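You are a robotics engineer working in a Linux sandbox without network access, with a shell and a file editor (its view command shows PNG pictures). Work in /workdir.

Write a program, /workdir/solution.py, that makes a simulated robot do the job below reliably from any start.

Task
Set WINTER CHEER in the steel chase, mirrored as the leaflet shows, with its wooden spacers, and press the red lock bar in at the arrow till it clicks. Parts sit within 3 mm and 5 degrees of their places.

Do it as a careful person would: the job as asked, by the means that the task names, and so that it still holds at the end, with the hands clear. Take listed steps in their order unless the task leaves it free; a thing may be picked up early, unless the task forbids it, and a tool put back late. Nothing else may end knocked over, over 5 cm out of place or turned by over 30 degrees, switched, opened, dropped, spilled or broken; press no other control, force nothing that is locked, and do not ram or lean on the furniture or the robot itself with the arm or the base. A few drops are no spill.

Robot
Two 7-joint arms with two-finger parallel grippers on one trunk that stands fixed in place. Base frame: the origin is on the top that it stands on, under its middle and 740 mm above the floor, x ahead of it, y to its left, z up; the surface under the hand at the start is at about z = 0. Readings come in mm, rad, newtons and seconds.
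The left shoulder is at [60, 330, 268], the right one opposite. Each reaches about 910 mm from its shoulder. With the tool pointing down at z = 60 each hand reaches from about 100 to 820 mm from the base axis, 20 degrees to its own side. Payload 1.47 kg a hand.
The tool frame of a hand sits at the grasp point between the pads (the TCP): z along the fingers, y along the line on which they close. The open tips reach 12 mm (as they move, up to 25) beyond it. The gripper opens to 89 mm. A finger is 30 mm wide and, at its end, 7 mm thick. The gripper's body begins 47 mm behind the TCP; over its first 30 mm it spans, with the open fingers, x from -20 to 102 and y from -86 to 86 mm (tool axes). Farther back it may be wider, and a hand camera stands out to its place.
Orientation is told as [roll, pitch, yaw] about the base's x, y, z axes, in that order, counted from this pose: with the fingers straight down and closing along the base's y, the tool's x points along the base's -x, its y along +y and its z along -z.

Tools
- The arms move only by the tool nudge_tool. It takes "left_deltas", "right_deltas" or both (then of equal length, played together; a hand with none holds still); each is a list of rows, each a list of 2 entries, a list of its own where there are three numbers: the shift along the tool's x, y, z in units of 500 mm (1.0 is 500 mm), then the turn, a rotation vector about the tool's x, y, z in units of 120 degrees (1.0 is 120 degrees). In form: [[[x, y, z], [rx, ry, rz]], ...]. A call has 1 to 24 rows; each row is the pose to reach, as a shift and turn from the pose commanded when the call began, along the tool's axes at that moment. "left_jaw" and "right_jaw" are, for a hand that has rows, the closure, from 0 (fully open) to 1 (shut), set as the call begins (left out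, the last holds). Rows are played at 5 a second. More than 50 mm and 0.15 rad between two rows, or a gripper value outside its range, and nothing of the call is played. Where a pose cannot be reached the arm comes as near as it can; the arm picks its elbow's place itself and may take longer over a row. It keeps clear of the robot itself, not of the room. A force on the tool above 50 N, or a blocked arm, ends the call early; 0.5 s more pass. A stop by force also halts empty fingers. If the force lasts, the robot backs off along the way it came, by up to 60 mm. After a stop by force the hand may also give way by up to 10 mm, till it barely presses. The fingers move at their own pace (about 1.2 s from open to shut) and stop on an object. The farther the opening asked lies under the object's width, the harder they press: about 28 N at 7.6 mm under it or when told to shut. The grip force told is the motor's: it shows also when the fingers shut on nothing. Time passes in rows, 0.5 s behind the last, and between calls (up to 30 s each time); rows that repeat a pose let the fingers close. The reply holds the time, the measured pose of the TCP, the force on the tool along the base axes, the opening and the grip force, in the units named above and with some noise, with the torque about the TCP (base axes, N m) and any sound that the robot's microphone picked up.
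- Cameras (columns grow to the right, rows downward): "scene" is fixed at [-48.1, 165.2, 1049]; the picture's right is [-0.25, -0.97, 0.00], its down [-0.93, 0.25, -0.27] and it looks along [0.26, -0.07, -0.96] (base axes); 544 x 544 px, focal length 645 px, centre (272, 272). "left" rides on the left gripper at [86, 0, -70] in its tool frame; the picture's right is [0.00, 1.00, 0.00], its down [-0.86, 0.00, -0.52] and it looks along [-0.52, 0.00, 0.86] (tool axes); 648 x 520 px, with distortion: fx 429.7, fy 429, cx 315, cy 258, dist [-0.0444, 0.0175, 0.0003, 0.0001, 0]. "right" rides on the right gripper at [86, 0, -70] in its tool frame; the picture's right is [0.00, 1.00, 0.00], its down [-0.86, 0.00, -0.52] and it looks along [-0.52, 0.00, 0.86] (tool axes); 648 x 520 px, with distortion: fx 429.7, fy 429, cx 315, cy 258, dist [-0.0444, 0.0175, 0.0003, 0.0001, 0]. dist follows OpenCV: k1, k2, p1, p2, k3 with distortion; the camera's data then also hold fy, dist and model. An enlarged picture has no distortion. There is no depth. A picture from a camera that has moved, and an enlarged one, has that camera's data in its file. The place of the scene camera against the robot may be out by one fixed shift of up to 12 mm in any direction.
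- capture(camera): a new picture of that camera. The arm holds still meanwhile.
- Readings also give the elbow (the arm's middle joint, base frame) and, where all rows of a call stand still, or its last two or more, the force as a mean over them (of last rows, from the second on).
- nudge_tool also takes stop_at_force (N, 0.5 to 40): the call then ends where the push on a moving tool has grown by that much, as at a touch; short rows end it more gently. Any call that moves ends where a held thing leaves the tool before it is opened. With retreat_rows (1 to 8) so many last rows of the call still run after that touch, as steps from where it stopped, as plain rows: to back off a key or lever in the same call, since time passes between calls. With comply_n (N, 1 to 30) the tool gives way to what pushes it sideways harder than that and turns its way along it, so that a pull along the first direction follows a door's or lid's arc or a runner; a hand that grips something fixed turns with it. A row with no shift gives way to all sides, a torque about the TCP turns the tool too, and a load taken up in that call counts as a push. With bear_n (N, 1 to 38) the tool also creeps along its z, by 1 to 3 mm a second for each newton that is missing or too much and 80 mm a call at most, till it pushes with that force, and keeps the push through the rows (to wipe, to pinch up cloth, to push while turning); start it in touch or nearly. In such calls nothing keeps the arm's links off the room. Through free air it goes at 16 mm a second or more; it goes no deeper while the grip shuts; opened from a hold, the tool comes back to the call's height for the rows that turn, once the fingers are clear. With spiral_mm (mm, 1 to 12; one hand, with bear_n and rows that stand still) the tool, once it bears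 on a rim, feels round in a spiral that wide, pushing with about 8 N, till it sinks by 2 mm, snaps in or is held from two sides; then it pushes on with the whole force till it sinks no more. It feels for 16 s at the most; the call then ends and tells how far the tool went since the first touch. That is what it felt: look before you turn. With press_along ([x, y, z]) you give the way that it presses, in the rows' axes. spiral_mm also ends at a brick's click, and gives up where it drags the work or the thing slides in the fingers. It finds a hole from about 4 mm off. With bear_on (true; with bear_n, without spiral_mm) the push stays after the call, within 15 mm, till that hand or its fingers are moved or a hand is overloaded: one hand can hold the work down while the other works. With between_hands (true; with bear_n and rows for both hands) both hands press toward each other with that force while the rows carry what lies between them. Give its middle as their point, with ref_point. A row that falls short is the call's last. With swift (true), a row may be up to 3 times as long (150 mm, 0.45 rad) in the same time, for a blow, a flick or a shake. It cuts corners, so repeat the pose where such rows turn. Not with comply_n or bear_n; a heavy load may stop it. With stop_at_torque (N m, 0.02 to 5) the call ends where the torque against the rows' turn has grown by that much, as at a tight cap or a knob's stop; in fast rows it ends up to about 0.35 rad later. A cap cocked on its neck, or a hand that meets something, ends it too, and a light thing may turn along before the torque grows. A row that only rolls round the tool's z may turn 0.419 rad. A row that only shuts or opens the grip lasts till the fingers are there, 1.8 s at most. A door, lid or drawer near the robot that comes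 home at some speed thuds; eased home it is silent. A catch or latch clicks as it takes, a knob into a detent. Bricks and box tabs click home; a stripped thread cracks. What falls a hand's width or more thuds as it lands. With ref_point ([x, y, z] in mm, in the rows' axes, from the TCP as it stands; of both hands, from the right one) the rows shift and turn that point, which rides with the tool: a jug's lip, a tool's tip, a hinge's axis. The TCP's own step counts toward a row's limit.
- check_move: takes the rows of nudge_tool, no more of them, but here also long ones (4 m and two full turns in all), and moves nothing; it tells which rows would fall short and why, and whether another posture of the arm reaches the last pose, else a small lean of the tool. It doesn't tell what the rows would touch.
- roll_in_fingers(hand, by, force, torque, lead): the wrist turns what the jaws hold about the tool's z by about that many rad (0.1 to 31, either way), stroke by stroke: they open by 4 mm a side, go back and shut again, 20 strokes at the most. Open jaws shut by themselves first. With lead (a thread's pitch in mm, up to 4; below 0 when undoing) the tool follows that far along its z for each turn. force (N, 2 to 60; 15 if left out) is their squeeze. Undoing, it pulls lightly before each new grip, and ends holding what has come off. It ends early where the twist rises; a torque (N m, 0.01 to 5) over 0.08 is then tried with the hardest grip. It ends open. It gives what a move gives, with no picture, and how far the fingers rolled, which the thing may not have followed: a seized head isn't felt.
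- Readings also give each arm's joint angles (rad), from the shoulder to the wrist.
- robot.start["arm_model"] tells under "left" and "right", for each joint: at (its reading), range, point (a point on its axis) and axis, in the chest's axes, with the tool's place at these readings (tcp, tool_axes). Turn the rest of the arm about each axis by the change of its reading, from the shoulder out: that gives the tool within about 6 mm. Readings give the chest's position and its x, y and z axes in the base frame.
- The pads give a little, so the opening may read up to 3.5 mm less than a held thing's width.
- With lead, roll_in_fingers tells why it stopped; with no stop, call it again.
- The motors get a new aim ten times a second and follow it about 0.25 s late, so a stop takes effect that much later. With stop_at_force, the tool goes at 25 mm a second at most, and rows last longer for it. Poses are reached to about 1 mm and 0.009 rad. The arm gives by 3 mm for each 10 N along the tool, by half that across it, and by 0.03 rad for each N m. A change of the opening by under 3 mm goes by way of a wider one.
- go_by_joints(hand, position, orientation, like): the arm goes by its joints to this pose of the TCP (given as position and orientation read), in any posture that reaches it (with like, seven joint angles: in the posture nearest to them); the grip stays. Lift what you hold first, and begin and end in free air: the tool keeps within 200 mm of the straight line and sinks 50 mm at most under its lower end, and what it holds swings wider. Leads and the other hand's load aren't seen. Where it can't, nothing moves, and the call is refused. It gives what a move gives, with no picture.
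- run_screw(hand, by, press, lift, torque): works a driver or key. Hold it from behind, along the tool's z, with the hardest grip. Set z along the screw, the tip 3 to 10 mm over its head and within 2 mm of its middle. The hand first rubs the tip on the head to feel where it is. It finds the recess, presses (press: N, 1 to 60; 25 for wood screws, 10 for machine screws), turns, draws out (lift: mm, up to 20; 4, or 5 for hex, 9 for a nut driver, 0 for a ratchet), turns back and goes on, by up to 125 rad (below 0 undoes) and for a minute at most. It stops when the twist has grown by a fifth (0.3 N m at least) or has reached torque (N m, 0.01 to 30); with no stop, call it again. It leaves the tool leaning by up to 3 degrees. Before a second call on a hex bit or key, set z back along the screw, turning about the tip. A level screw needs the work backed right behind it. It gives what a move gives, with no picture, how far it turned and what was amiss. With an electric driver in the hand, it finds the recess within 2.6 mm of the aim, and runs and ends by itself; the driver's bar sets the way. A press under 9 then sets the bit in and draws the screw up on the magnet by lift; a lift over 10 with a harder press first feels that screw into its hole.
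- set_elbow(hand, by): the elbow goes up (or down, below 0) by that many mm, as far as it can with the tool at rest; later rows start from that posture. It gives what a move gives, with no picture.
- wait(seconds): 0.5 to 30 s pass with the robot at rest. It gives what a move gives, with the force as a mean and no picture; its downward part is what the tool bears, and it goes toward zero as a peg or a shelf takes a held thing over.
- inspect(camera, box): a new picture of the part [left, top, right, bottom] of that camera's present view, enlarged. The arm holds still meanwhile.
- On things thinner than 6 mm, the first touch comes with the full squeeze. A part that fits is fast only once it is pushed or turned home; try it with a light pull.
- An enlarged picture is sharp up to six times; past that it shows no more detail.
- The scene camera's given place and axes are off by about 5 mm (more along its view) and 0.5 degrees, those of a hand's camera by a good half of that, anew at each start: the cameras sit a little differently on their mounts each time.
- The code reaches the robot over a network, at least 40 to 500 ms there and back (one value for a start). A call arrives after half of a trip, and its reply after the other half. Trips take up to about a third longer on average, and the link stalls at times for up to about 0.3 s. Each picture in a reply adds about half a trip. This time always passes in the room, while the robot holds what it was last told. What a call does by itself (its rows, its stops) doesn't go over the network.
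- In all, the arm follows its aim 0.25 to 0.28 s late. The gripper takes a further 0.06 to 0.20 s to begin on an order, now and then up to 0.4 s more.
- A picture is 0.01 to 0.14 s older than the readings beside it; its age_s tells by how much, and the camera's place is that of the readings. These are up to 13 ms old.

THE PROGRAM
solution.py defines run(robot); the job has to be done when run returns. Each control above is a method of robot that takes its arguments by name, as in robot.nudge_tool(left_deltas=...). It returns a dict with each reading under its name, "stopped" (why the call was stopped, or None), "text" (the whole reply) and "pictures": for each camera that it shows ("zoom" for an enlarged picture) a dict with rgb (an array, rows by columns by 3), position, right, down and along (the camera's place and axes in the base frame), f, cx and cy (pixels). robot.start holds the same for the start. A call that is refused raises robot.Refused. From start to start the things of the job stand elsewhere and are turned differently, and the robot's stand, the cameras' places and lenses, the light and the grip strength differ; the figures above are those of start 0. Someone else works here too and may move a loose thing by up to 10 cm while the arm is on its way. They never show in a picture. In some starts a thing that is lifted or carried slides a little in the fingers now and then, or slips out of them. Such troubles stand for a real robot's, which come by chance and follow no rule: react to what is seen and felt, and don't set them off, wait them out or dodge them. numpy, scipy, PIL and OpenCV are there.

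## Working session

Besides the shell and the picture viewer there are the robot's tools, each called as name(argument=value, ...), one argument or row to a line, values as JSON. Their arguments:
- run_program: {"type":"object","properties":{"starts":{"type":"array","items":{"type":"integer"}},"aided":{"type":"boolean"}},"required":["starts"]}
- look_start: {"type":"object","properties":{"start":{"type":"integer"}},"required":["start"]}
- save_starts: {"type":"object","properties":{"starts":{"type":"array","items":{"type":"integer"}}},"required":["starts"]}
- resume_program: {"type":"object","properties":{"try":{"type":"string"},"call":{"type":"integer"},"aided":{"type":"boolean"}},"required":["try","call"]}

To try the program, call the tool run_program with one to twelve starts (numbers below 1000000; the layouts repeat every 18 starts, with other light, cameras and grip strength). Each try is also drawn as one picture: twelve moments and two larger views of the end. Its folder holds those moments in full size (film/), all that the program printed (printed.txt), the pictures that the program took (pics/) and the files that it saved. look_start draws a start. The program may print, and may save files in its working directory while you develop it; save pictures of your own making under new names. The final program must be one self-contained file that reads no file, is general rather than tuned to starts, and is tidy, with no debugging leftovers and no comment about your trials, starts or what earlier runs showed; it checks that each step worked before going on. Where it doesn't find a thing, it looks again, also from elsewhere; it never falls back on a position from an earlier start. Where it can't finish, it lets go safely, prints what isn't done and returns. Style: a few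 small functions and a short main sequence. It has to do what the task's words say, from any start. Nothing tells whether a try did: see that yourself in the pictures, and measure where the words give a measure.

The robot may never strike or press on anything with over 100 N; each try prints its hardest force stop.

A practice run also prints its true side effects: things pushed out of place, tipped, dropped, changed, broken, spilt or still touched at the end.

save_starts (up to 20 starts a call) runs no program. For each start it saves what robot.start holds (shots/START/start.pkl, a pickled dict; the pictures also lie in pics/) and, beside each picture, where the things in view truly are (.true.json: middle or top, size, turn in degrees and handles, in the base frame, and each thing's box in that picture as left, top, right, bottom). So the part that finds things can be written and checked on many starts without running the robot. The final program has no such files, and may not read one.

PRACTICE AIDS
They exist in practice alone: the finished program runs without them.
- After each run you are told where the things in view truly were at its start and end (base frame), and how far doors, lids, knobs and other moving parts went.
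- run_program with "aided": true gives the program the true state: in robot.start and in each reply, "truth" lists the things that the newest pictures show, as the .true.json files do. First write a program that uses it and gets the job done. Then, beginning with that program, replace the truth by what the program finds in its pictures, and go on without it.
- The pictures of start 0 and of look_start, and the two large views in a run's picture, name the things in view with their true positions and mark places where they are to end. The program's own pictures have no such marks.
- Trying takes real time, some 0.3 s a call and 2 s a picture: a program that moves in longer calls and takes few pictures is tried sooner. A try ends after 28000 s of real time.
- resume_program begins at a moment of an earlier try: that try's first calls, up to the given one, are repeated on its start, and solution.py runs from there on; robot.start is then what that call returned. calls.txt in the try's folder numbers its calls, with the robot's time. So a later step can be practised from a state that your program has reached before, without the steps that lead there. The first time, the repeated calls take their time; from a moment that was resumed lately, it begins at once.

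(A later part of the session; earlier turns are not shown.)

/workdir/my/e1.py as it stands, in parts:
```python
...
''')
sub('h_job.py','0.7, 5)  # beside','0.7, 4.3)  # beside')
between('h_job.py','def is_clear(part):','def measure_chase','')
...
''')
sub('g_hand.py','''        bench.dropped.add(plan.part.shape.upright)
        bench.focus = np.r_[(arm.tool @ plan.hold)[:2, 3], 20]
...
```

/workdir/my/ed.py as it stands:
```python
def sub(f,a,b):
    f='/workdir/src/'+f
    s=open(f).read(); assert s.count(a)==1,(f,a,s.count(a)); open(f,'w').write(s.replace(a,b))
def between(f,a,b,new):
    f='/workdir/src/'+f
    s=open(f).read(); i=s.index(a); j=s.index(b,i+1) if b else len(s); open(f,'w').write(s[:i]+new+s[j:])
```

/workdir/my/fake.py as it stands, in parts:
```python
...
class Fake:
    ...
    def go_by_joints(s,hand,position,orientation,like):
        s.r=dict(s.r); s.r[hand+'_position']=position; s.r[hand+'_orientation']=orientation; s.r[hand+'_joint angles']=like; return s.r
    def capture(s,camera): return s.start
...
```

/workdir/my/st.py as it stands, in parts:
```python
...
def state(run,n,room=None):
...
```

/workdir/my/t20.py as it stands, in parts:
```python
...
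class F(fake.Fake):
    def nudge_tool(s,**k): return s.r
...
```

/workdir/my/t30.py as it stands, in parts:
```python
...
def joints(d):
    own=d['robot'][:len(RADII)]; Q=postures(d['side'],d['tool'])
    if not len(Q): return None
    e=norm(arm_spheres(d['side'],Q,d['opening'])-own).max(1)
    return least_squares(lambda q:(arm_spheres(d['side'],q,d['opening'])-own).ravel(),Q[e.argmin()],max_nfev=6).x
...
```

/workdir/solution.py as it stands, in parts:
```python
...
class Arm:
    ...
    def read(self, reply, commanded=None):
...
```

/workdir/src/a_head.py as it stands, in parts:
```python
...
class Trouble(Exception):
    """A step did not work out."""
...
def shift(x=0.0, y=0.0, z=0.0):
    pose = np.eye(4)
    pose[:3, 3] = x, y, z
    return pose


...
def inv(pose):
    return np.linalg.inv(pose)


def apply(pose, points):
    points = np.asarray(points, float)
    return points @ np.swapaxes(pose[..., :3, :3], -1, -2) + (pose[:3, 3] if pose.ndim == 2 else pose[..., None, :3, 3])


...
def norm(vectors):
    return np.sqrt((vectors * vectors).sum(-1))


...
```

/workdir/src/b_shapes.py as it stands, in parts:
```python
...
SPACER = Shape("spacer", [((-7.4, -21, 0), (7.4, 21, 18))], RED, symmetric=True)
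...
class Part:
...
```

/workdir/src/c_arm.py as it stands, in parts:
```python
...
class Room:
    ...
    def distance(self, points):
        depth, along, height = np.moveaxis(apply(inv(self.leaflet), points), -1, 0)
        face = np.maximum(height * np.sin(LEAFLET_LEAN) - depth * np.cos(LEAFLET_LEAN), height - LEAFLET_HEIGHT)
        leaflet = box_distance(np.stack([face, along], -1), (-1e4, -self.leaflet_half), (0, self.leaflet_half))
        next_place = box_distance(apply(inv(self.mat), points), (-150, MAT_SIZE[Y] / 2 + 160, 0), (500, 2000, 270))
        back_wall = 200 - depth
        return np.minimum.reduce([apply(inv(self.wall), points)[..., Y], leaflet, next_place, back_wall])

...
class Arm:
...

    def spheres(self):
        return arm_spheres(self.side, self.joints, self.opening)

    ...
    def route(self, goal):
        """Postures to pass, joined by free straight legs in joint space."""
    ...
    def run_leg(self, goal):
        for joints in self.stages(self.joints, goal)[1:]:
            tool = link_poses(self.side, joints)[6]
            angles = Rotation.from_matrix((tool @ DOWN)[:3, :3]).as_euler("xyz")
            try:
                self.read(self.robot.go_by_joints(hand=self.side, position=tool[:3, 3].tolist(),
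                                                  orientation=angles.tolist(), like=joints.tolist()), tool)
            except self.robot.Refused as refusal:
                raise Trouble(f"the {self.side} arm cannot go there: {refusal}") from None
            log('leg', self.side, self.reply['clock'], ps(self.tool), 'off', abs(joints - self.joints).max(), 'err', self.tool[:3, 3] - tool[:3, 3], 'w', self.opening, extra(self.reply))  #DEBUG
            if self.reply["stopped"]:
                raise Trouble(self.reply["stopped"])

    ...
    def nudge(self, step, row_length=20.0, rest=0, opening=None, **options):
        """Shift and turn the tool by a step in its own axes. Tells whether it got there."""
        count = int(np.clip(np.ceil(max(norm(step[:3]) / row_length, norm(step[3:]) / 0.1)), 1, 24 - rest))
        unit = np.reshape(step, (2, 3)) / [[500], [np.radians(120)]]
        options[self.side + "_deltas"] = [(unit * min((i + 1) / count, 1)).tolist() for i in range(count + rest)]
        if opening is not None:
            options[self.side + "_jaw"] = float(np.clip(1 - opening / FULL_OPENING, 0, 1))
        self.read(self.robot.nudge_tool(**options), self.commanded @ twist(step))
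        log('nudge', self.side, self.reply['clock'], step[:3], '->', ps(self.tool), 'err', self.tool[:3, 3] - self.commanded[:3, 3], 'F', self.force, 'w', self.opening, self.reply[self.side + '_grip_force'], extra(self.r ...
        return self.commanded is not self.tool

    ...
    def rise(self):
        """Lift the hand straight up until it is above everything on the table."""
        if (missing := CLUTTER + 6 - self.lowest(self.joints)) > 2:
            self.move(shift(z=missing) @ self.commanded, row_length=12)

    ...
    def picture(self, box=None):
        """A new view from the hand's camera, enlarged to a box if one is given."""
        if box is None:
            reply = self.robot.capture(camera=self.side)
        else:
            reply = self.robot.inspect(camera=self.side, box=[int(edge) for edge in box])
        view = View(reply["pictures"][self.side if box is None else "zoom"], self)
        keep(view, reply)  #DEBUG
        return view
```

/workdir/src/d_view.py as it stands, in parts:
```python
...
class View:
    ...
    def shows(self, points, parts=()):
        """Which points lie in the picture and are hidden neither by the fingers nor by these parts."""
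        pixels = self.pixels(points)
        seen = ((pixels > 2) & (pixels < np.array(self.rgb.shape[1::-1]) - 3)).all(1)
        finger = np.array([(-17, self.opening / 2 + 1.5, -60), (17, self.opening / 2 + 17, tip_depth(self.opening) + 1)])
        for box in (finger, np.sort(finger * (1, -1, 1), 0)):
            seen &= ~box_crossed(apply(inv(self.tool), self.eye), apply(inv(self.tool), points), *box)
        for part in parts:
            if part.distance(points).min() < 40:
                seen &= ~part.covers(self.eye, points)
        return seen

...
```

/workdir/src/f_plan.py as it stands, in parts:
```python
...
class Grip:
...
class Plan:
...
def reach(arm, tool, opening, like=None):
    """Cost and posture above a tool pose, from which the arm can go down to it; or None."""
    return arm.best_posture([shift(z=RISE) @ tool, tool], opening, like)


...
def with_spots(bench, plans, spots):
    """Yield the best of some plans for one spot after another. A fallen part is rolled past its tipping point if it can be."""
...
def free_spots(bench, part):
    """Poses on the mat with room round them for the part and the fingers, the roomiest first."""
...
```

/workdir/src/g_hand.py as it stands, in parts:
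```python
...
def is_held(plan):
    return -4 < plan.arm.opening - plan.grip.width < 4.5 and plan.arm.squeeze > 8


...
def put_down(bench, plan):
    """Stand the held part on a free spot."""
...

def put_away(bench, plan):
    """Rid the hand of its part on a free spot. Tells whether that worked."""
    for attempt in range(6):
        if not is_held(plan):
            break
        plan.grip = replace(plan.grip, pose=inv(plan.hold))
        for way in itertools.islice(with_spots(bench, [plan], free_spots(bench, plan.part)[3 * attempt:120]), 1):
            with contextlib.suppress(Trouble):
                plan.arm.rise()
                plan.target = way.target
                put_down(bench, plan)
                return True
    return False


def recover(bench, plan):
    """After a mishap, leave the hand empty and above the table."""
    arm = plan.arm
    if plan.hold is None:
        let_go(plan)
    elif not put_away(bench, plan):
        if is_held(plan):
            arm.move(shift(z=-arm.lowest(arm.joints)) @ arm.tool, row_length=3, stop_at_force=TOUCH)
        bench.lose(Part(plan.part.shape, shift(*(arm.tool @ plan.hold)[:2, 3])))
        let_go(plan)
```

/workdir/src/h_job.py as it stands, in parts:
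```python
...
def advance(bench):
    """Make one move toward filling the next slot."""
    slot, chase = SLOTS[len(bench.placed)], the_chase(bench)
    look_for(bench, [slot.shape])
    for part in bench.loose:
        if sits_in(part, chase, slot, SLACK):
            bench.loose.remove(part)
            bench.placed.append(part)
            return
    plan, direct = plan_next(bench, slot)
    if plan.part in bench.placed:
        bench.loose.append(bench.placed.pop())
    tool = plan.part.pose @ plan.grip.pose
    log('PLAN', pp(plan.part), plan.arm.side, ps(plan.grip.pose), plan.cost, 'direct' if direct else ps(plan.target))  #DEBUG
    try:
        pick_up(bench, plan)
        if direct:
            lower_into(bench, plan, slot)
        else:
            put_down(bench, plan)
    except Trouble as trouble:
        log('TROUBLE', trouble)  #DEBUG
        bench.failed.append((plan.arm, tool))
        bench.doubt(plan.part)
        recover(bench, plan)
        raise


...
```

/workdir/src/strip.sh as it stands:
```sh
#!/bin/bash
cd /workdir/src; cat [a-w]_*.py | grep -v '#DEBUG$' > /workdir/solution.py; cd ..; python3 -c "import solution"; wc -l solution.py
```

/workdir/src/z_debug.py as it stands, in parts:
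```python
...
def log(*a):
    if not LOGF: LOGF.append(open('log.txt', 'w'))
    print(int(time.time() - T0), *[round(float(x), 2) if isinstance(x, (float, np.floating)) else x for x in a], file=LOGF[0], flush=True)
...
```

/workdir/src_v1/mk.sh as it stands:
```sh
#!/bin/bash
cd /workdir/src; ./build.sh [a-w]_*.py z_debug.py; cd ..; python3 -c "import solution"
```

```bash
cd /workdir; src/strip.sh; python3 - <<'E'
import ast,sys,collections
src=open('solution.py').read()
t=ast.parse(src)
names=collections.Counter()
for n in ast.walk(t):
    if isinstance(n,ast.Name) and isinstance(n.ctx,ast.Load): names[n.id]+=1
    if isinstance(n,ast.Attribute) and isinstance(n.ctx,ast.Load): names[n.attr]+=1
for n in ast.walk(t):
    if isinstance(n,(ast.FunctionDef,ast.ClassDef)) and names[n.name]==0: print('unused def',n.name,n.lineno)
    if isinstance(n,ast.Attribute) and isinstance(n.ctx,ast.Store) and names[n.attr]==0: print('unused attr',n.attr,n.lineno)
    if isinstance(n,(ast.Import,ast.ImportFrom)):
        for a in n.names:
            if names[a.asname or a.name]==0: print('unused import',a.name)
for n in t.body:
    if isinstance(n,ast.Assign):
        for x in ast.walk(n):
            if isinstance(x,ast.Name) and isinstance(x.ctx,ast.Store) and names[x.id]==0: print('unused global',x.id)
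for f in ast.walk(t):
    if isinstance(f,ast.FunctionDef):
        st={x.id for x in ast.walk(f) if isinstance(x,ast.Name) and isinstance(x.ctx,ast.Store)}|{a.arg for a in f.args.args}|{h.name for h in ast.walk(f) if isinstance(h,ast.ExceptHandler) and h.name}
        ld={x.id for x in ast.walk(f) if isinstance(x,ast.Name) and isinstance(x.ctx,ast.Load)}
        u=st-ld-{'_'}
        if u: print(f.name,f.lineno,u)
        if f.end_lineno-f.lineno>25: print('long',f.name,f.end_lineno-f.lineno)
print('longest lines',sorted((len(l) for l in src.split('\n')),reverse=True)[:40])
E
grep -n -B3 '^# ------' solution.py | head -70
```

```text
1703 solution.py
unused def run 1691
unused global _
long tour 26
advance 1607 {'trouble'}
distance 220 {'self'}
longest lines [137, 136, 136, 134, 133, 133, 132, 132, 129, 129, 129, 128, 128, 128, 127, 127, 126, 126, 125, 125, 125, 124, 124, 123, 123, 123, 123, 122, 122, 121, 121, 121, 121, 120, 120, 120, 120, 120, 120, 120]
26-    """A part was not seen anywhere."""
27-
28-
29:# ---------------------------------------------------------------- geometry
--
101-    return (enter < leave) & (beyond | (enter < length))
102-
103-
104:# ---------------------------------------------------------------- the parts
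--
280-        return self.shape.covers(apply(inv(self.pose), eye), apply(inv(self.pose), points), beyond)
281-
282-
283:# ---------------------------------------------------------------- the arms' build
--
351-        return joints[((joints > JOINT_LOW) & (joints < JOINT_HIGH)).all(1)]
352-
353-
354:# ---------------------------------------------------------------- moving without touching
--
554-        return view
555-
556-
557:# ---------------------------------------------------------------- pictures
--
774-    return seen
775-
776-
777:# ---------------------------------------------------------------- finding things
--
1116-    arm.camera_fix = fix
1117-
1118-
1119:# ---------------------------------------------------------------- choosing grips and places
--
1303-    raise Trouble(f"the {parts[0].shape.name} cannot be gripped where it lies")
1304-
1305-
1306:# ---------------------------------------------------------------- picking up and putting down
--
1443-        let_go(plan)
1444-
1445-
1446:# ---------------------------------------------------------------- setting the type
```

```bash
cd /workdir; awk '$1>=850 && $1<=912' runs/025_start127/log.txt | grep -v -E ' view | slot ' | cut -c1-200 | head -70
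```

```text
850 confirm spacer(176.2 -421.3 -2.0 / 0.1 0.0 107.2) 0.95 0.92; 
851 nudge right 818.7 [-0.3  -0.03  2.78] -> (201.1 -413.2 40.9 / -180.0 -40.2 -163.0) err [0.17 0.47 0.01] F [ 0.3  0.3 -0.8] w 30.8 0.1 
852 nudge right 820.5 [-0.  0. 15.] -> (191.2 -416.5 29.3 / 179.9 -40.2 -163.0) err [-0.49  0.03 -0.12] F [ 0.6 -0.3 -0.2] w 30.8 0.1 
853 nudge right 822.3 [0. 0. 0.] -> (191.4 -416.4 29.4 / 179.9 -40.2 -162.7) err [-0.29  0.13 -0.02] F [-0.3 -0.2  0.2] w 14.7 26.7 
854 nudge right 824.0 [ 27.09  -0.   -32.1 ] -> (191.4 -416.3 71.9 / -180.0 -40.1 -162.8) err [-0.29  0.23  0.48] F [ 0.6 -1.2 -0.5] w 14.7 27.6 
855 in hand spacer(174.5 -417.2 40.6 / 1.7 -13.9 106.6) 0.91 0.82; change (4.3 0.5 0.1 / 1.7 -13.8 -0.6)
856 nudge right 825.1 [ 2.48 -0.   -2.94] -> (191.5 -416.3 75.7 / 179.9 -40.1 -162.7) err [-0.19  0.23  0.44] F [ 0.   0.3 -0.1] w 14.7 27.1 
859 leg right 827.6 (224.3 -295.5 78.3 / -178.4 -40.1 -165.5) off 0.01 err [ 0.15  0.24 -0.1 ] w 14.7 
860 leg right 828.9 (257.1 -174.7 81.3 / -178.4 -40.1 -165.5) off 0.01 err [0.02 0.67 0.23] w 14.7 
861 leg right 830.2 (290.3 -54.7 84.0 / -179.9 -40.2 -162.7) off 0.05 err [0.3  0.3  0.27] w 14.7 
861 leg right 831.1 (290.4 -55.4 146.3 / -179.9 -40.1 -162.8) off 0.04 err [ 0.4  -0.4   0.57] w 14.5 
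862 TROUBLE the right arm cannot go there: it found no way there; nothing moved
869 nudge right 838.4 [-72.48  -0.65  85.47] -> (290.2 -55.5 62.5 / -179.9 -40.3 -162.8) err [0. 0. 0.] F [-0.8 -1.5  1.1] w 14.5 27.2 stopped in row 20 (right hand): the force on the tool changed by 
871 nudge right 839.8 [0. 0. 0.] -> (290.2 -55.4 62.5 / -179.9 -40.3 -162.8) err [0.  0.1 0. ] F [-1.2  0.1 -0.7] w 21.6 0.1 
871 nudge right 841.0 [  0.   0. -20.] -> (303.1 -51.2 78.0 / -179.9 -40.2 -162.8) err [0.56 0.44 0.24] F [ 0.1 -0.6  0.8] w 21.6 0.1 
871 TROUBLE2 the right arm cannot go there: it found no way there; nothing moved
872 leg right 843.5 (410.6 -54.2 323.9 / 155.2 -3.1 -65.3) off 0.02 err [-0.24 -0.16  0.25] w 21.6 
873 leg right 845.9 (446.8 -295.4 621.8 / 174.4 -12.3 1.4) off 0.01 err [ 0.13 -0.1  -0.07] w 21.6 
875 leg left 848.4 (475.8 91.8 428.3 / 178.3 -8.7 -73.8) off 0.01 err [ 0.17 -0.03 -0.58] w 89.1 
875 leg left 850.1 (286.7 -44.8 225.8 / 179.9 -17.0 -140.0) off 0.07 err [-0.18  0.27 -0.15] w 89.1 
876 nudge left 850.9 [0. 0. 0.] -> (286.8 -44.8 226.0 / 179.9 -17.1 -139.9) err [-0.08  0.27  0.05] F [ 0.   0.6 -0.6] w 89.1 0.0 
891 dropped? spacer*[18. 42. 15.](352.2 191.4 21.1 / 6.0 -5.4 152.0) 0.78 0.87; spacer*[18. 42. 15.](275.2 36.5 19.0 / 1.7 -4.7 -0.6) 0.72 0.90; spacer(272.1 27.3 34.1 / -0.3 -3.6 -0.7) 0.81 0.78; spa
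896 leg left 865.0 (364.9 179.8 109.8 / 179.9 11.5 -51.1) off 0.1 err [0.13 0.8  0.39] w 89.1 
896 nudge left 865.9 [0. 0. 0.] -> (365.0 179.6 109.9 / 179.9 11.5 -51.2) err [0.23 0.6  0.49] F [-0.3 -0.5 -0.6] w 89.1 0.1 
898 leg left 868.2 (367.3 203.8 109.5 / 179.9 11.5 39.1) off 0.05 err [0.06 1.11 0.09] w 89.1 
898 nudge left 869.1 [0. 0. 0.] -> (367.4 203.7 109.5 / 179.9 11.5 38.9) err [0.16 1.01 0.09] F [0.2 0.1 0.1] w 89.1 0.1 
900 leg left 871.9 (343.5 205.6 108.9 / -179.9 11.5 129.0) off 0.01 err [-0.06  0.44 -0.51] w 89.1 
901 nudge left 872.7 [0. 0. 0.] -> (343.6 205.5 109.0 / -179.9 11.5 128.9) err [ 0.04  0.34 -0.41] F [-0.3 -0.5  0.2] w 89.1 0.1 
903 leg left 875.9 (507.7 214.1 366.6 / 168.8 10.7 58.0) off 0.02 err [-0.07 -0.42  0.29] w 89.1 
904 leg left 878.2 (446.3 295.3 622.2 / -174.2 -12.3 -1.2) off 0.01 err [-0.37 -0.    0.33] w 89.1 
905 leg right 880.3 (474.1 46.5 406.9 / -176.0 -5.1 -36.4) off 0.01 err [ 0.    0.27 -0.29] w 21.6 
905 leg right 882.4 (354.2 190.3 111.1 / 179.8 -0.2 -95.0) off 0.01 err [ 0.2   0.08 -0.19] w 21.6 
906 nudge right 884.2 [0. 0. 0.] -> (354.2 190.3 111.1 / 179.8 -0.1 -95.0) err [ 0.2   0.08 -0.19] F [-0.6  0.1  0.2] w 88.8 0.0 
909 examined 4 spacer(357.1 211.9 2.3 / -4.6 -19.2 150.9) 0.77 0.34; spacer*[18. 15. 42.](354.3 210.9 -12.0 / -14.0 -5.7 -125.2) 0.60 0.38; 
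911 leg right 888.8 (475.6 44.3 408.1 / -175.6 -5.1 -36.4) off 0.07 err [ 0.21 -0.53  0.11] w 88.8 
912 leg right 891.1 (446.6 -296.1 622.6 / 174.2 -12.2 1.3) off 0.04 err [-0.07 -0.8   0.73] w 88.8 
```

```bash
cd /workdir; awk '$1>=1150 && $1<=1275' runs/025_start127/log.txt | grep -v -E ' view | slot | leg | nudge ' | cut -c1-230 | head -70; cat runs/025_start127/printed.txt
```

```text
1159 examined 4 spacer(356.8 211.4 2.6 / 0.8 1.3 128.9) 0.98 0.54; spacer*[18. 15. 42.](360.5 209.2 -8.9 / 13.2 0.7 -137.6) 0.60 0.37; 
1174 examined 4 spacer(309.9 173.9 2.3 / -0.6 -0.4 128.3) 0.00 0.97; spacer*[18. 42. 15.](309.5 174.9 5.2 / -0.6 1.7 128.2) 0.00 0.92; 
1188 examined 4 spacer(277.2 39.1 8.6 / -27.8 -7.3 -3.9) 0.65 0.41; T(288.2 33.6 9.1 / 4.1 9.3 -1.7) 0.57 0.42; 
1201 examined 4 U(222.0 268.8 -0.3 / 0.6 0.1 -92.5) 0.00 0.87; spacer*[18. 15. 42.](238.2 263.2 0.2 / -3.4 22.8 145.4) 0.48 0.39; 
1210 dropped? spacer(273.7 -56.5 28.0 / 0.5 -1.2 107.6) 0.57 0.99; spacer*[18. 42. 15.](273.5 -57.0 28.9 / 1.3 9.2 108.7) 0.56 0.98; spacer(230.4 -247.1 22.1 / -8.5 11.3 82.6) 0.78 0.70; spacer(271.6 -52.0 22.8 / 1.0 -1.3 108.0) 0
1221 examined 4 spacer(275.2 -60.2 31.5 / -0.5 1.9 107.4) 0.62 0.74; spacer*[18. 42. 15.](275.4 -61.4 33.7 / -0.2 10.9 105.0) 0.57 0.43; 
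1223 chase chase(274.3 -5.5 0.2 / 0.2 0.0 -91.3) 0.94 0.91; change (0.1 -0.1 0.2 / 0.2 0.1 0.0) 
1224 PLAN spacer(275.2 -60.2 31.5 / -0.5 1.9 107.4) 0.62 0.74; right (-9.8 0.0 36.1 / 180.0 0.0 180.0) 1.47 direct
1227 confirm spacer(275.2 -59.8 30.9 / 0.3 1.7 107.1) 0.77 0.92; 
1229 confirm spacer(275.2 -60.2 31.0 / 0.2 2.3 107.5) 0.78 0.94; 
1233 in hand spacer(274.9 -58.6 70.8 / 0.2 2.1 107.4) 0.58 0.90; change (1.1 -0.3 -1.5 / 0.1 -0.1 -0.2)
1235 in hand spacer(241.6 62.9 43.0 / 0.7 -1.6 -90.8) 0.77 0.91; change (-0.1 0.1 0.5 / 0.6 -1.7 0.5)
1235 chase near chase(274.2 -5.2 0.1 / 0.1 0.0 -91.3) 0.93 0.92; (-0.3 -0.1 -0.1 / -0.1 0.0 0.0)
1240 in hand spacer(245.6 56.4 11.7 / -0.6 -1.9 -92.1) 0.75 0.94; change (0.4 -0.2 0.5 / -0.8 -2.2 -0.9)
1240 at (0.2 0.1 3.5 / -0.7 -2.0 -0.7)
1243 chase chase(274.4 -5.7 0.3 / -0.1 -0.1 -91.3) 0.93 0.91; change (0.3 0.2 0.0 / -0.2 -0.1 -0.0) 
1244 PLAN lock bar(335.8 188.0 1.2 / 1.8 2.3 128.2) 0.95 0.88; left (-16.5 0.0 35.0 / 180.0 0.0 180.0) 1.86 direct
1249 confirm lock bar(337.7 187.4 -0.1 / -0.1 -0.1 128.6) 0.98 0.92; 
1250 confirm lock bar(337.7 186.6 -0.0 / -0.0 0.2 128.9) 0.97 0.95; 
1254 in hand lock bar(336.9 187.2 41.5 / 0.3 0.5 128.9) 0.96 0.68; change (1.0 0.0 -0.6 / 0.4 0.3 0.1)
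1257 in hand lock bar(276.5 85.5 41.6 / 0.1 -0.2 -91.9) 0.95 0.80; change (-0.2 0.1 -0.2 / 0.2 -0.1 -0.5)
1257 chase near chase(274.3 -5.5 0.3 / -0.0 -0.3 -91.4) 0.00 0.76; (-0.2 -0.1 0.0 / 0.0 -0.2 -0.0)
1262 in hand lock bar(275.8 77.8 12.5 / -0.0 -3.5 -91.2) 0.94 0.75; change (1.1 -0.1 0.1 / -0.1 -3.4 0.3)
1262 at (1.8 -0.6 4.3 / 0.1 -3.5 0.2)
1263 in hand lock bar(276.0 79.1 12.2 / 0.0 -0.2 -91.2) 0.94 0.81; change (-0.0 0.0 0.0 / -0.0 -0.1 -0.0)
1263 at (0.5 -0.4 4.0 / 0.1 -0.1 0.1)
1270 pressed True -0.17
1273 chase chase(274.2 -5.5 0.0 / -0.1 -0.1 -91.4) 0.94 1.00; change (-0.2 -0.3 -0.3 / 0.0 -0.1 -0.1) 
```

```bash
cd /workdir; for d in runs/02[345]_start*; do grep -H -B3 "TROUBLE the .* cannot go there" $d/log.txt | grep -v ' view ' | cut -c6-190; done | head -90; cat src/x_refuse.py
```

```text
023_start100/log.txt-511 leg left 577.2 (424.9 57.9 409.9 / 177.4 -1.4 21.6) off 0.07 err [0.31 0.03 0.16] w 88.6 
023_start100/log.txt-512 leg left 580.1 (447.3 295.0 621.4 / -174.3 -12.3 -1.2) off 0.03 err [ 0.63 -0.3  -0.47] w 88.6 
023_start100/log.txt-513 leg right 582.1 (468.2 102.5 343.8 / -170.7 -6.8 -18.7) off 0.04 err [-0.5   0.23 -0.27] w 58.3 
023_start100/log.txt:513 TROUBLE the right arm cannot go there: it found no way there; nothing moved
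024_start109/log.txt-264 leg right 166.1 (404.1 -55.2 142.9 / -179.9 0.1 -70.7) off 0.1 err [0.08 0.38 0.34] w 18.0 
024_start109/log.txt-265 leg right 167.7 (371.2 -44.0 142.4 / -179.9 0.0 -30.5) off 0.22 err [-0.46 -0.04 -0.71] w 18.0 
024_start109/log.txt-266 leg right 169.2 (338.8 -32.5 143.0 / -179.7 -0.2 10.4) off 0.01 err [-0.3   0.18 -0.21] w 18.0 
024_start109/log.txt:267 TROUBLE the right arm cannot go there: it found no way there; nothing moved

024_start109/log.txt-756 leg right 732.1 (435.3 -52.1 414.6 / -163.8 -12.4 28.3) off 0.05 err [-0.71  0.27 -0.03] w 88.8 
024_start109/log.txt-757 leg right 734.2 (446.1 -294.9 622.1 / 174.3 -12.5 1.3) off 0.05 err [-0.57  0.4   0.23] w 88.8 
024_start109/log.txt-758 leg left 736.2 (497.9 -97.8 369.0 / 169.4 -12.2 24.9) off 0.03 err [-0.06 -0.11 -0.15] w 58.6 
024_start109/log.txt:758 TROUBLE the left arm cannot go there: it found no way there; nothing moved

024_start109/log.txt-761 slot E (-0.7 -0.4 -0.0 / 0.2 -0.0 -0.2) 0.93 0.77 
024_start109/log.txt-763 PLAN E(156.8 -288.5 -1.2 / -3.6 -1.0 61.0) 0.99 0.94; left (-0.0 -8.6 32.8 / -180.0 20.1 -90.0) 5.27 (416.0 34.0 0.0 / 0.0 0.0 -90.0)
024_start109/log.txt-764 nudge left 745.5 [0. 0. 0.] -> (237.5 -5.2 146.4 / 180.0 -17.2 -1.5) err [ 0.19 -0.8   0.23] F [ 0.6 -0.2  0. ] w 38.8 0.0 
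024_start109/log.txt:764 TROUBLE the left arm cannot go there: it found no way there; nothing moved
025_start118/log.txt-691 leg left 666.3 (430.0 60.9 401.3 / 179.0 -2.5 23.0) off 0.08 err [0.33 0.39 0.09] w 88.7 
025_start118/log.txt-692 leg left 669.3 (446.8 294.9 621.8 / -174.2 -12.3 -1.3) off 0.02 err [ 0.13 -0.4  -0.07] w 88.7 
025_start118/log.txt-694 leg right 671.6 (471.5 99.5 343.7 / -170.6 -6.5 -19.4) off 0.04 err [-0.37  0.29 -0.52] w 58.3 
025_start118/log.txt:694 TROUBLE the right arm cannot go there: it found no way there; nothing moved
025_start126/log.txt-908 leg right 948.6 (418.9 2.8 79.5 / -179.5 0.1 126.0) off 0.01 err [0.28 0.07 0.09] w 41.9 
025_start126/log.txt-910 leg right 950.6 (385.8 9.3 79.4 / -179.7 0.0 74.2) off 0.02 err [ 0.14 -0.05  0.06] w 41.9 
025_start126/log.txt-911 leg right 952.6 (352.9 15.7 79.2 / -179.7 0.3 22.2) off 0.01 err [ 0.2  -0.27 -0.06] w 41.9 
025_start126/log.txt:911 TROUBLE the right arm cannot go there: it found no way there; nothing moved
025_start127/log.txt-724 leg right 665.3 (474.0 -95.5 388.7 / -168.9 -15.1 50.4) off 0.06 err [ 0.6  -0.35 -0.24] w 88.9 
025_start127/log.txt-725 leg right 667.2 (446.5 -296.6 622.8 / 174.3 -12.3 1.4) off 0.02 err [-0.17 -1.3   0.93] w 88.9 
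025_start127/log.txt-726 leg left 669.1 (447.7 -105.8 390.8 / -166.0 -7.2 -21.3) off 0.0 err [ 0.44 -0.25 -0.61] w 38.6 
025_start127/log.txt:726 TROUBLE the left arm cannot go there: it found no way there; nothing moved

025_start127/log.txt-860 leg right 828.9 (257.1 -174.7 81.3 / -178.4 -40.1 -165.5) off 0.01 err [0.02 0.67 0.23] w 14.7 
025_start127/log.txt-861 leg right 830.2 (290.3 -54.7 84.0 / -179.9 -40.2 -162.7) off 0.05 err [0.3  0.3  0.27] w 14.7 
025_start127/log.txt-861 leg right 831.1 (290.4 -55.4 146.3 / -179.9 -40.1 -162.8) off 0.04 err [ 0.4  -0.4   0.57] w 14.5 
025_start127/log.txt:862 TROUBLE the right arm cannot go there: it found no way there; nothing moved
025_start130/log.txt-923 nudge right 928.8 [-0.01 -0.   -2.69] -> (156.4 5.6 80.1 / 179.9 0.0 -31.1) err [-0.58  0.43  0.14] F [0.9 0.6 0.4] w 41.9 22.7 
025_start130/log.txt-926 leg right 932.1 (290.7 -55.3 88.2 / 173.9 5.8 29.9) off 0.12 err [ 0.7  -0.3   0.21] w 41.9 
025_start130/log.txt-927 leg right 933.4 (286.6 -38.5 108.6 / 177.9 4.8 51.8) off 0.03 err [ 0.3   0.03 -0.06] w 41.9 
025_start130/log.txt:927 TROUBLE the right arm cannot go there: it found no way there; nothing moved


def run(robot):
    bench = Bench(robot)
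    measure_room(bench)
    rng = np.random.default_rng(int(robot.start['left_position'][0] * 10))
    data = []
    for arm in bench.arms:
        arm.set_opening(58)
        arm.other.park()
        for i in range(130):
            sign = np.sign(SHOULDERS[arm.side][Y])
            tool = flat(rng.uniform(0, 300), sign * rng.uniform(-400, 400), 85, rng.uniform(-np.pi, np.pi)) @ DOWN
            found = arm.best_posture([tool])
            if not found:
                continue
            try:
                way = arm.route(found[1])
            except Trouble:
                data.append(dict(side=arm.side, start=arm.joints, goal=found[1], what='noroute'))
                continue
            for goal in way:
                start = arm.joints
                try:
                    arm.run_leg(goal)
                    data.append(dict(side=arm.side, start=start, goal=goal, what='ok', got=arm.joints))
                except Trouble as t:
                    step = untwist(inv(arm.commanded) @ link_poses(arm.side, goal)[6])
                    unit = np.reshape(step, (2, 3)) / [[500], [np.radians(120)]]
                    r = robot.check_move(**{arm.side + '_deltas': [(unit * (k + 1) / 10).tolist() for k in range(10)]})
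                    data.append(dict(side=arm.side, start=start, goal=goal, what=str(t), got=arm.joints, check=r['text'], keys=list(r)))
                    break
            pickle.dump(data, open('legs.pkl', 'wb'))
```

```bash
cd /workdir; cat runs/02[345]_start*/log.txt | grep TROUBLE2 | cut -d' ' -f3- | sed -E 's/the [A-Z] /the L /; s/left|right/X/' | cut -c1-70 | sort | uniq -c | sort -rn
```

```text
     15 the fingers missed the lock bar
     13 stopped (X hand): the held thing left the tool; the commanded pose is 
      9 the X arm cannot go there: it found no way there; nothing moved
      7 the L is not where it was seen
      4 there is no room for the fingers
      3 the spacer is not seen in the fingers
      3 the L was taken for something else
      3 the L is not seen in the fingers
      2 the spacer is not where it was seen
      2 the lock bar is not where it was seen
      2 the lock bar is not seen in the fingers
      2 the X arm has no free way
      2 the L does not go in
      1 the spot is not free
      1 the hand does not get to the part
      1 the arm cannot reach the place
```

```bash
cd /workdir/my; cat ed.py; cat st.py; python3 - <<'E'
from ed import *
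between('g_hand.py','def put_away(bench, plan):','def recover(bench, plan):','''def put_away(bench, plan):
    """Rid the hand of its part on a free spot, level or else as it has slid. Tells whether that worked."""
    for attempt in range(6):
        if not is_held(plan):
            break
        spots = free_spots(bench, plan.part)[3 * attempt:120]
        level = replace(plan, grip=replace(plan.grip, pose=inv(plan.hold)))
        if way := next(itertools.chain(with_spots(bench, [level], spots), with_spots(bench, [plan], spots)), None):
            plan.target = way.target @ way.grip.pose @ plan.hold
            plan.target[Z, 3] -= apply(plan.target, plan.part.shape.corners)[:, Z].min(initial=0)
            with contextlib.suppress(Trouble):
                plan.arm.rise()
                put_down(bench, plan)
                return True
    return False


''')
E
sed -n '/^def put_away/,$p' ../src/g_hand.py
```

```text
def sub(f,a,b):
    f='/workdir/src/'+f
    s=open(f).read(); assert s.count(a)==1,(f,a,s.count(a)); open(f,'w').write(s.replace(a,b))
def between(f,a,b,new):
    f='/workdir/src/'+f
    s=open(f).read(); i=s.index(a); j=s.index(b,i+1) if b else len(s); open(f,'w').write(s[:i]+new+s[j:])
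import views, time
from t31 import *
import solution as S
S.log=print
def joints_of(side,sph,tool,opening):
    from scipy.optimize import least_squares
    Q=postures(side,tool); e=norm(arm_spheres(side,Q,opening)-sph).sum(1); q=Q[e.argmin()]
    return least_squares(lambda q:(arm_spheres(side,q,opening)-sph).ravel(),q).x
def state(run,n,room=None):
    v=views.load(run,only=[n])[0]; b=Bench(Fake(0))
    if room is None:
        room,loose,_=pickle.load(open(f'/workdir/runs/{run}/bench.pkl','rb')); b.loose=[Part(by[n],p) for n,p in loose]
    vars(b.room).update(room)
    arm=[a for a in b.arms if a.side==v.side][0]
    arm.joints=joints_of(v.side,v.robot[:len(RADII)],v.tool,v.opening); arm.tool=v.tool; arm.opening=v.opening; arm.other.joints=PARKED
    return b,arm,v
def put_away(bench, plan):
    """Rid the hand of its part on a free spot, level or else as it has slid. Tells whether that worked."""
    for attempt in range(6):
        if not is_held(plan):
            break
        spots = free_spots(bench, plan.part)[3 * attempt:120]
        level = replace(plan, grip=replace(plan.grip, pose=inv(plan.hold)))
        if way := next(itertools.chain(with_spots(bench, [level], spots), with_spots(bench, [plan], spots)), None):
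            plan.target = way.target @ way.grip.pose @ plan.hold
            plan.target[Z, 3] -= apply(plan.target, plan.part.shape.corners)[:, Z].min(initial=0)
            with contextlib.suppress(Trouble):
                plan.arm.rise()
                put_down(bench, plan)
                return True
    return False


def recover(bench, plan):
    """After a mishap, leave the hand empty and above the table."""
    arm = plan.arm
    if plan.hold is None:
        let_go(plan)
    elif not put_away(bench, plan):
        if is_held(plan):
            arm.move(shift(z=-arm.lowest(arm.joints)) @ arm.tool, row_length=3, stop_at_force=TOUCH)
        bench.lose(Part(plan.part.shape, shift(*(arm.tool @ plan.hold)[:2, 3])))
        let_go(plan)
```

```bash
cd /workdir/my; python3 - <<'E'
from ed import *
sub('c_arm.py','''    def spheres(self):
''','''    def call(self, control, **arguments):
        try:
            return getattr(self.robot, control)(**arguments)
        except self.robot.Refused as refusal:
            raise Trouble(f"{control} was refused for the {self.side} arm: {refusal}") from None

    def spheres(self):
''')
sub('c_arm.py','''            try:
                self.read(self.robot.go_by_joints(hand=self.side, position=tool[:3, 3].tolist(),
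                                                  orientation=angles.tolist(), like=joints.tolist()), tool)
            except self.robot.Refused as refusal:
                raise Trouble(f"the {self.side} arm cannot go there: {refusal}") from None
''','''            self.read(self.call("go_by_joints", hand=self.side, position=tool[:3, 3].tolist(),
                                orientation=angles.tolist(), like=joints.tolist()), tool)
''')
sub('c_arm.py','self.robot.nudge_tool(**options)','self.call("nudge_tool", **options)')
sub('c_arm.py','self.robot.capture(camera=self.side)','self.call("capture", camera=self.side)')
sub('c_arm.py','self.robot.inspect(camera=self.side, ','self.call("inspect", camera=self.side, ')
sub('d_view.py','if part.distance(points).min() < 40:','if (part.distance(points) < 40).any():')
sub('h_job.py','''    except Trouble as trouble:
        log('TROUBLE', trouble)  #DEBUG
''','''    except Trouble:
        log('TROUBLE', __import__('sys').exc_info()[1])  #DEBUG
''')
E
../src/mk.sh; grep -B1 '^855 in hand' ../runs/025_start127/log.txt
```

```text
855 view 161
855 in hand spacer(174.5 -417.2 40.6 / 1.7 -13.9 106.6) 0.91 0.82; change (4.3 0.5 0.1 / 1.7 -13.8 -0.6)
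```

```bash
cd /workdir/my; cat > t40.py <<'E'
from st import *
b,arm,v=state('025_start127',161)
def P(x,y,z,a,bb,c):
    p=shift(x,y,z); p[:3,:3]=Rotation.from_euler('xyz',[a,bb,c],degrees=True).as_matrix(); return p
part=Part(SPACER,P(174.5,-417.2,40.6,1.7,-13.9,106.6))
b.loose=[p for p in b.loose if norm(p.top-part.top)>60]
hold=inv(v.tool)@part.pose
nominal=inv(P(176.2,-421.3,40.0,0.1,0,107.2))@v.tool
plan=Plan(0,part,arm,Grip(nominal,14.8,0),30,arm.joints,None,hold)
arm.load=apply(hold,part.shape.corners); arm.squeeze=27
arm.rise=lambda:None
def pd(bench,plan): print('target',ps(plan.target), reach(arm,plan.target@inv(plan.hold),22,like=arm.joints)); print(len(arm.route(reach(arm,plan.target@inv(plan.hold),22,like=arm.joints)[1])))
S.put_down=pd
t=time.time(); print(S.put_away(b,plan),time.time()-t)
E
python3 t40.py; awk 'length>120 && !/#DEBUG$/ {print FILENAME": "FNR": "$0}' ../src/[a-w]_*.py
```

```text
target (419.4 136.6 2.3 / 1.6 -13.9 -90.6) (np.float64(4.367721488064073), array([ 2.01,  0.78, -0.99,  2.09, -0.11,  0.32,  1.36]))
2
True 0.8621807098388672
../src/b_shapes.py: 50:         self.edges = np.concatenate([prism_edges(grid(*box.T[:2])[[0, 2, 3, 1]], *box[:, Z], spacing, 9) for box in self.boxes])
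../src/b_shapes.py: 51:         self.plan = grid(*[np.arange(-r, r + 0.1, 2 * r / round(2 * r / spacing)) for r in self.size[:2] / 2 + 4.4], [0])
../src/b_shapes.py: 63:         face[:, Z] = np.max([high[Z] * (box_distance(face[:, :2], low[:2], high[:2]) < 0) for low, high in self.boxes], 0)
../src/b_shapes.py: 94:         behind = [self.inked(points + rays * (z - points[:, 2:])) for z in np.linspace(LETTER_BODY + 1, LETTER_HEIGHT, 3)]
../src/b_shapes.py: 134:     ways = {BAR: [(1, 1)], LOCK: [(1, 0), (1, 2), (2, 0)], SPACER: [(1, 0), (1, 1)]}.get(shape, [(1, 0), (1, 1), (2, 0)])
../src/c_arm.py: 67:         q1, q3 = np.arctan2(lean * arm[:, 1, 2], lean * arm[:, 0, 2]), np.arctan2(lean * arm[:, 2, 1], -lean * arm[:, 2, 0])
../src/d_view.py: 50:         finger = np.array([(-17, self.opening / 2 + 1.5, -60), (17, self.opening / 2 + 17, tip_depth(self.opening) + 1)])
../src/d_view.py: 121:     return points, across, (places[best + 2] + fine) * step, weights[used], np.minimum(peak / min(step * scale, 1) / CONTRAST, 1)
../src/d_view.py: 158:     fitted.likeness = np.mean([match(each, part.shape, fitted.pose, step=0.5, others=others).likeness for each in views])
../src/d_view.py: 169:     found = best_of([fit(view, part, FREE, NEAR, others)] + [fit(view, start, FREE, FAR, others) for start in (part, shifted)])
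../src/e_find.py: 49:             height = np.where((abs(local[..., :2]) < POCKET + 4).all(-1), apply(chase.pose, local)[..., Z].round(), height)
../src/e_find.py: 74:         tools = [aim(bench.focus, distance, yaw + swing, 0.3) @ shift(x=-35) for distance in (250, 320) for swing in (-0.7, 0, 0.7)]
../src/e_find.py: 83:             robot = np.r_[arm_spheres(arm.side, found[1], FULL_OPENING), arm_spheres(arm.other.side, PARKED, FULL_OPENING)]
../src/e_find.py: 104:         sides = [apply(guess @ turn(Z, yaw), points + step * np.array(outward))[:, :2] + shifts[:, None] for step in (4, -4)]
../src/e_find.py: 126:     wall_contrast, wall = find_border(wood, grid(range(-150, 151, 10), [0], [0]), (0, 1, 0), mat @ shift(y=-530), (0, 90), 0)
../src/e_find.py: 157:     ink = [part.shape.inked(face - rays / rays[:, 2:] * depth) for depth in np.linspace(0, LETTER_HEIGHT - LETTER_BODY, 3)]
../src/e_find.py: 168:     fits = [fit(view, Part(shape, part.pose @ way), reaches=reaches) for shape in rivals for way in turns for reaches in (NEAR, FAR)]
../src/e_find.py: 225:     for spot in found[in_sight(view.camera, view.robot, found) & (bench.room.distance(found) > 3) & view.shows(found, held)]:
../src/e_find.py: 226:         if all(part.distance(spot) > 9 for part in bench.beside(None) + doubtful) and (part := identify(bench, arm, view, spot)):
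../src/e_find.py: 260:     return height_above_ground(bench, part) < 6 or any(other.distance(part.outline).min() < 4 for other in bench.beside(None))
../src/e_find.py: 264:     """Work out from several sides what lies, and how, where a dropped part was seen in a view. Gives None if nothing does."""
../src/e_find.py: 341:     for quarter, distance, lean in ((-2, 150, 0), (-1, 150, 0), (-1, 250, 0.45), (0, 150, 0), (1, 180, -0.25), (1, 150, 0)):
../src/f_plan.py: 78:     finger = np.concatenate([grid(along, np.linspace(width / 2 + gap, opening / 2 + thickness, 6), [tip_depth(width) - up])
../src/f_plan.py: 103:     return all((box_crossed(eye, part.corners, *MAST_PLATE) | hidden(eye, part.corners, MAST, MAST_RADII)).mean() < 0.2 for eye in eyes)
../src/f_plan.py: 121:             failures = sum(arm is other and norm(untwist(inv(tool) @ pose) * (1, 1, 1, 40, 40, 40)) < 8 for other, pose in bench.failed)
../src/f_plan.py: 123:                 yield Plan(found[0] + grip.cost + 6 / (opening - grip.width) + 3 * failures, part, arm, grip, opening, found[1])
../src/f_plan.py: 144:     """Yield the best of some plans for one spot after another. A fallen part is rolled past its tipping point if it can be."""
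../src/f_plan.py: 172:     return cheapest(with_target(plan, target) for part in parts for plan in pick_options(bench, part, setting_grips(part.shape)))
../src/f_plan.py: 181:         spots = (spot for spot in free_spots(bench, part) if any(reach(arm, spot @ grip.pose, FULL_OPENING) for arm, grip in onward))
../src/g_hand.py: 53:     if not (opening and arm.move(tool @ shift(z=-15), opening=opening, rest=2) and arm.move(tool, row_length=3, stop_at_force=TOUCH)):
../src/h_job.py: 74:                 found = fit(view, match(view, part.shape, part.pose @ shift(-SLACK[X] / 2), SLACK[Y], others=others), others=others)
../src/h_job.py: 162:     gaps = {other: other.distance(parts[0].outline).min() for other in movable(bench) + bench.placed[-1:] if other not in parts}
../src/h_job.py: 164:     return plan_aside(bench, parts + [other for other in sorted(gaps, key=gaps.get) if gaps[other] < 12 or other in crowd], place), False
```

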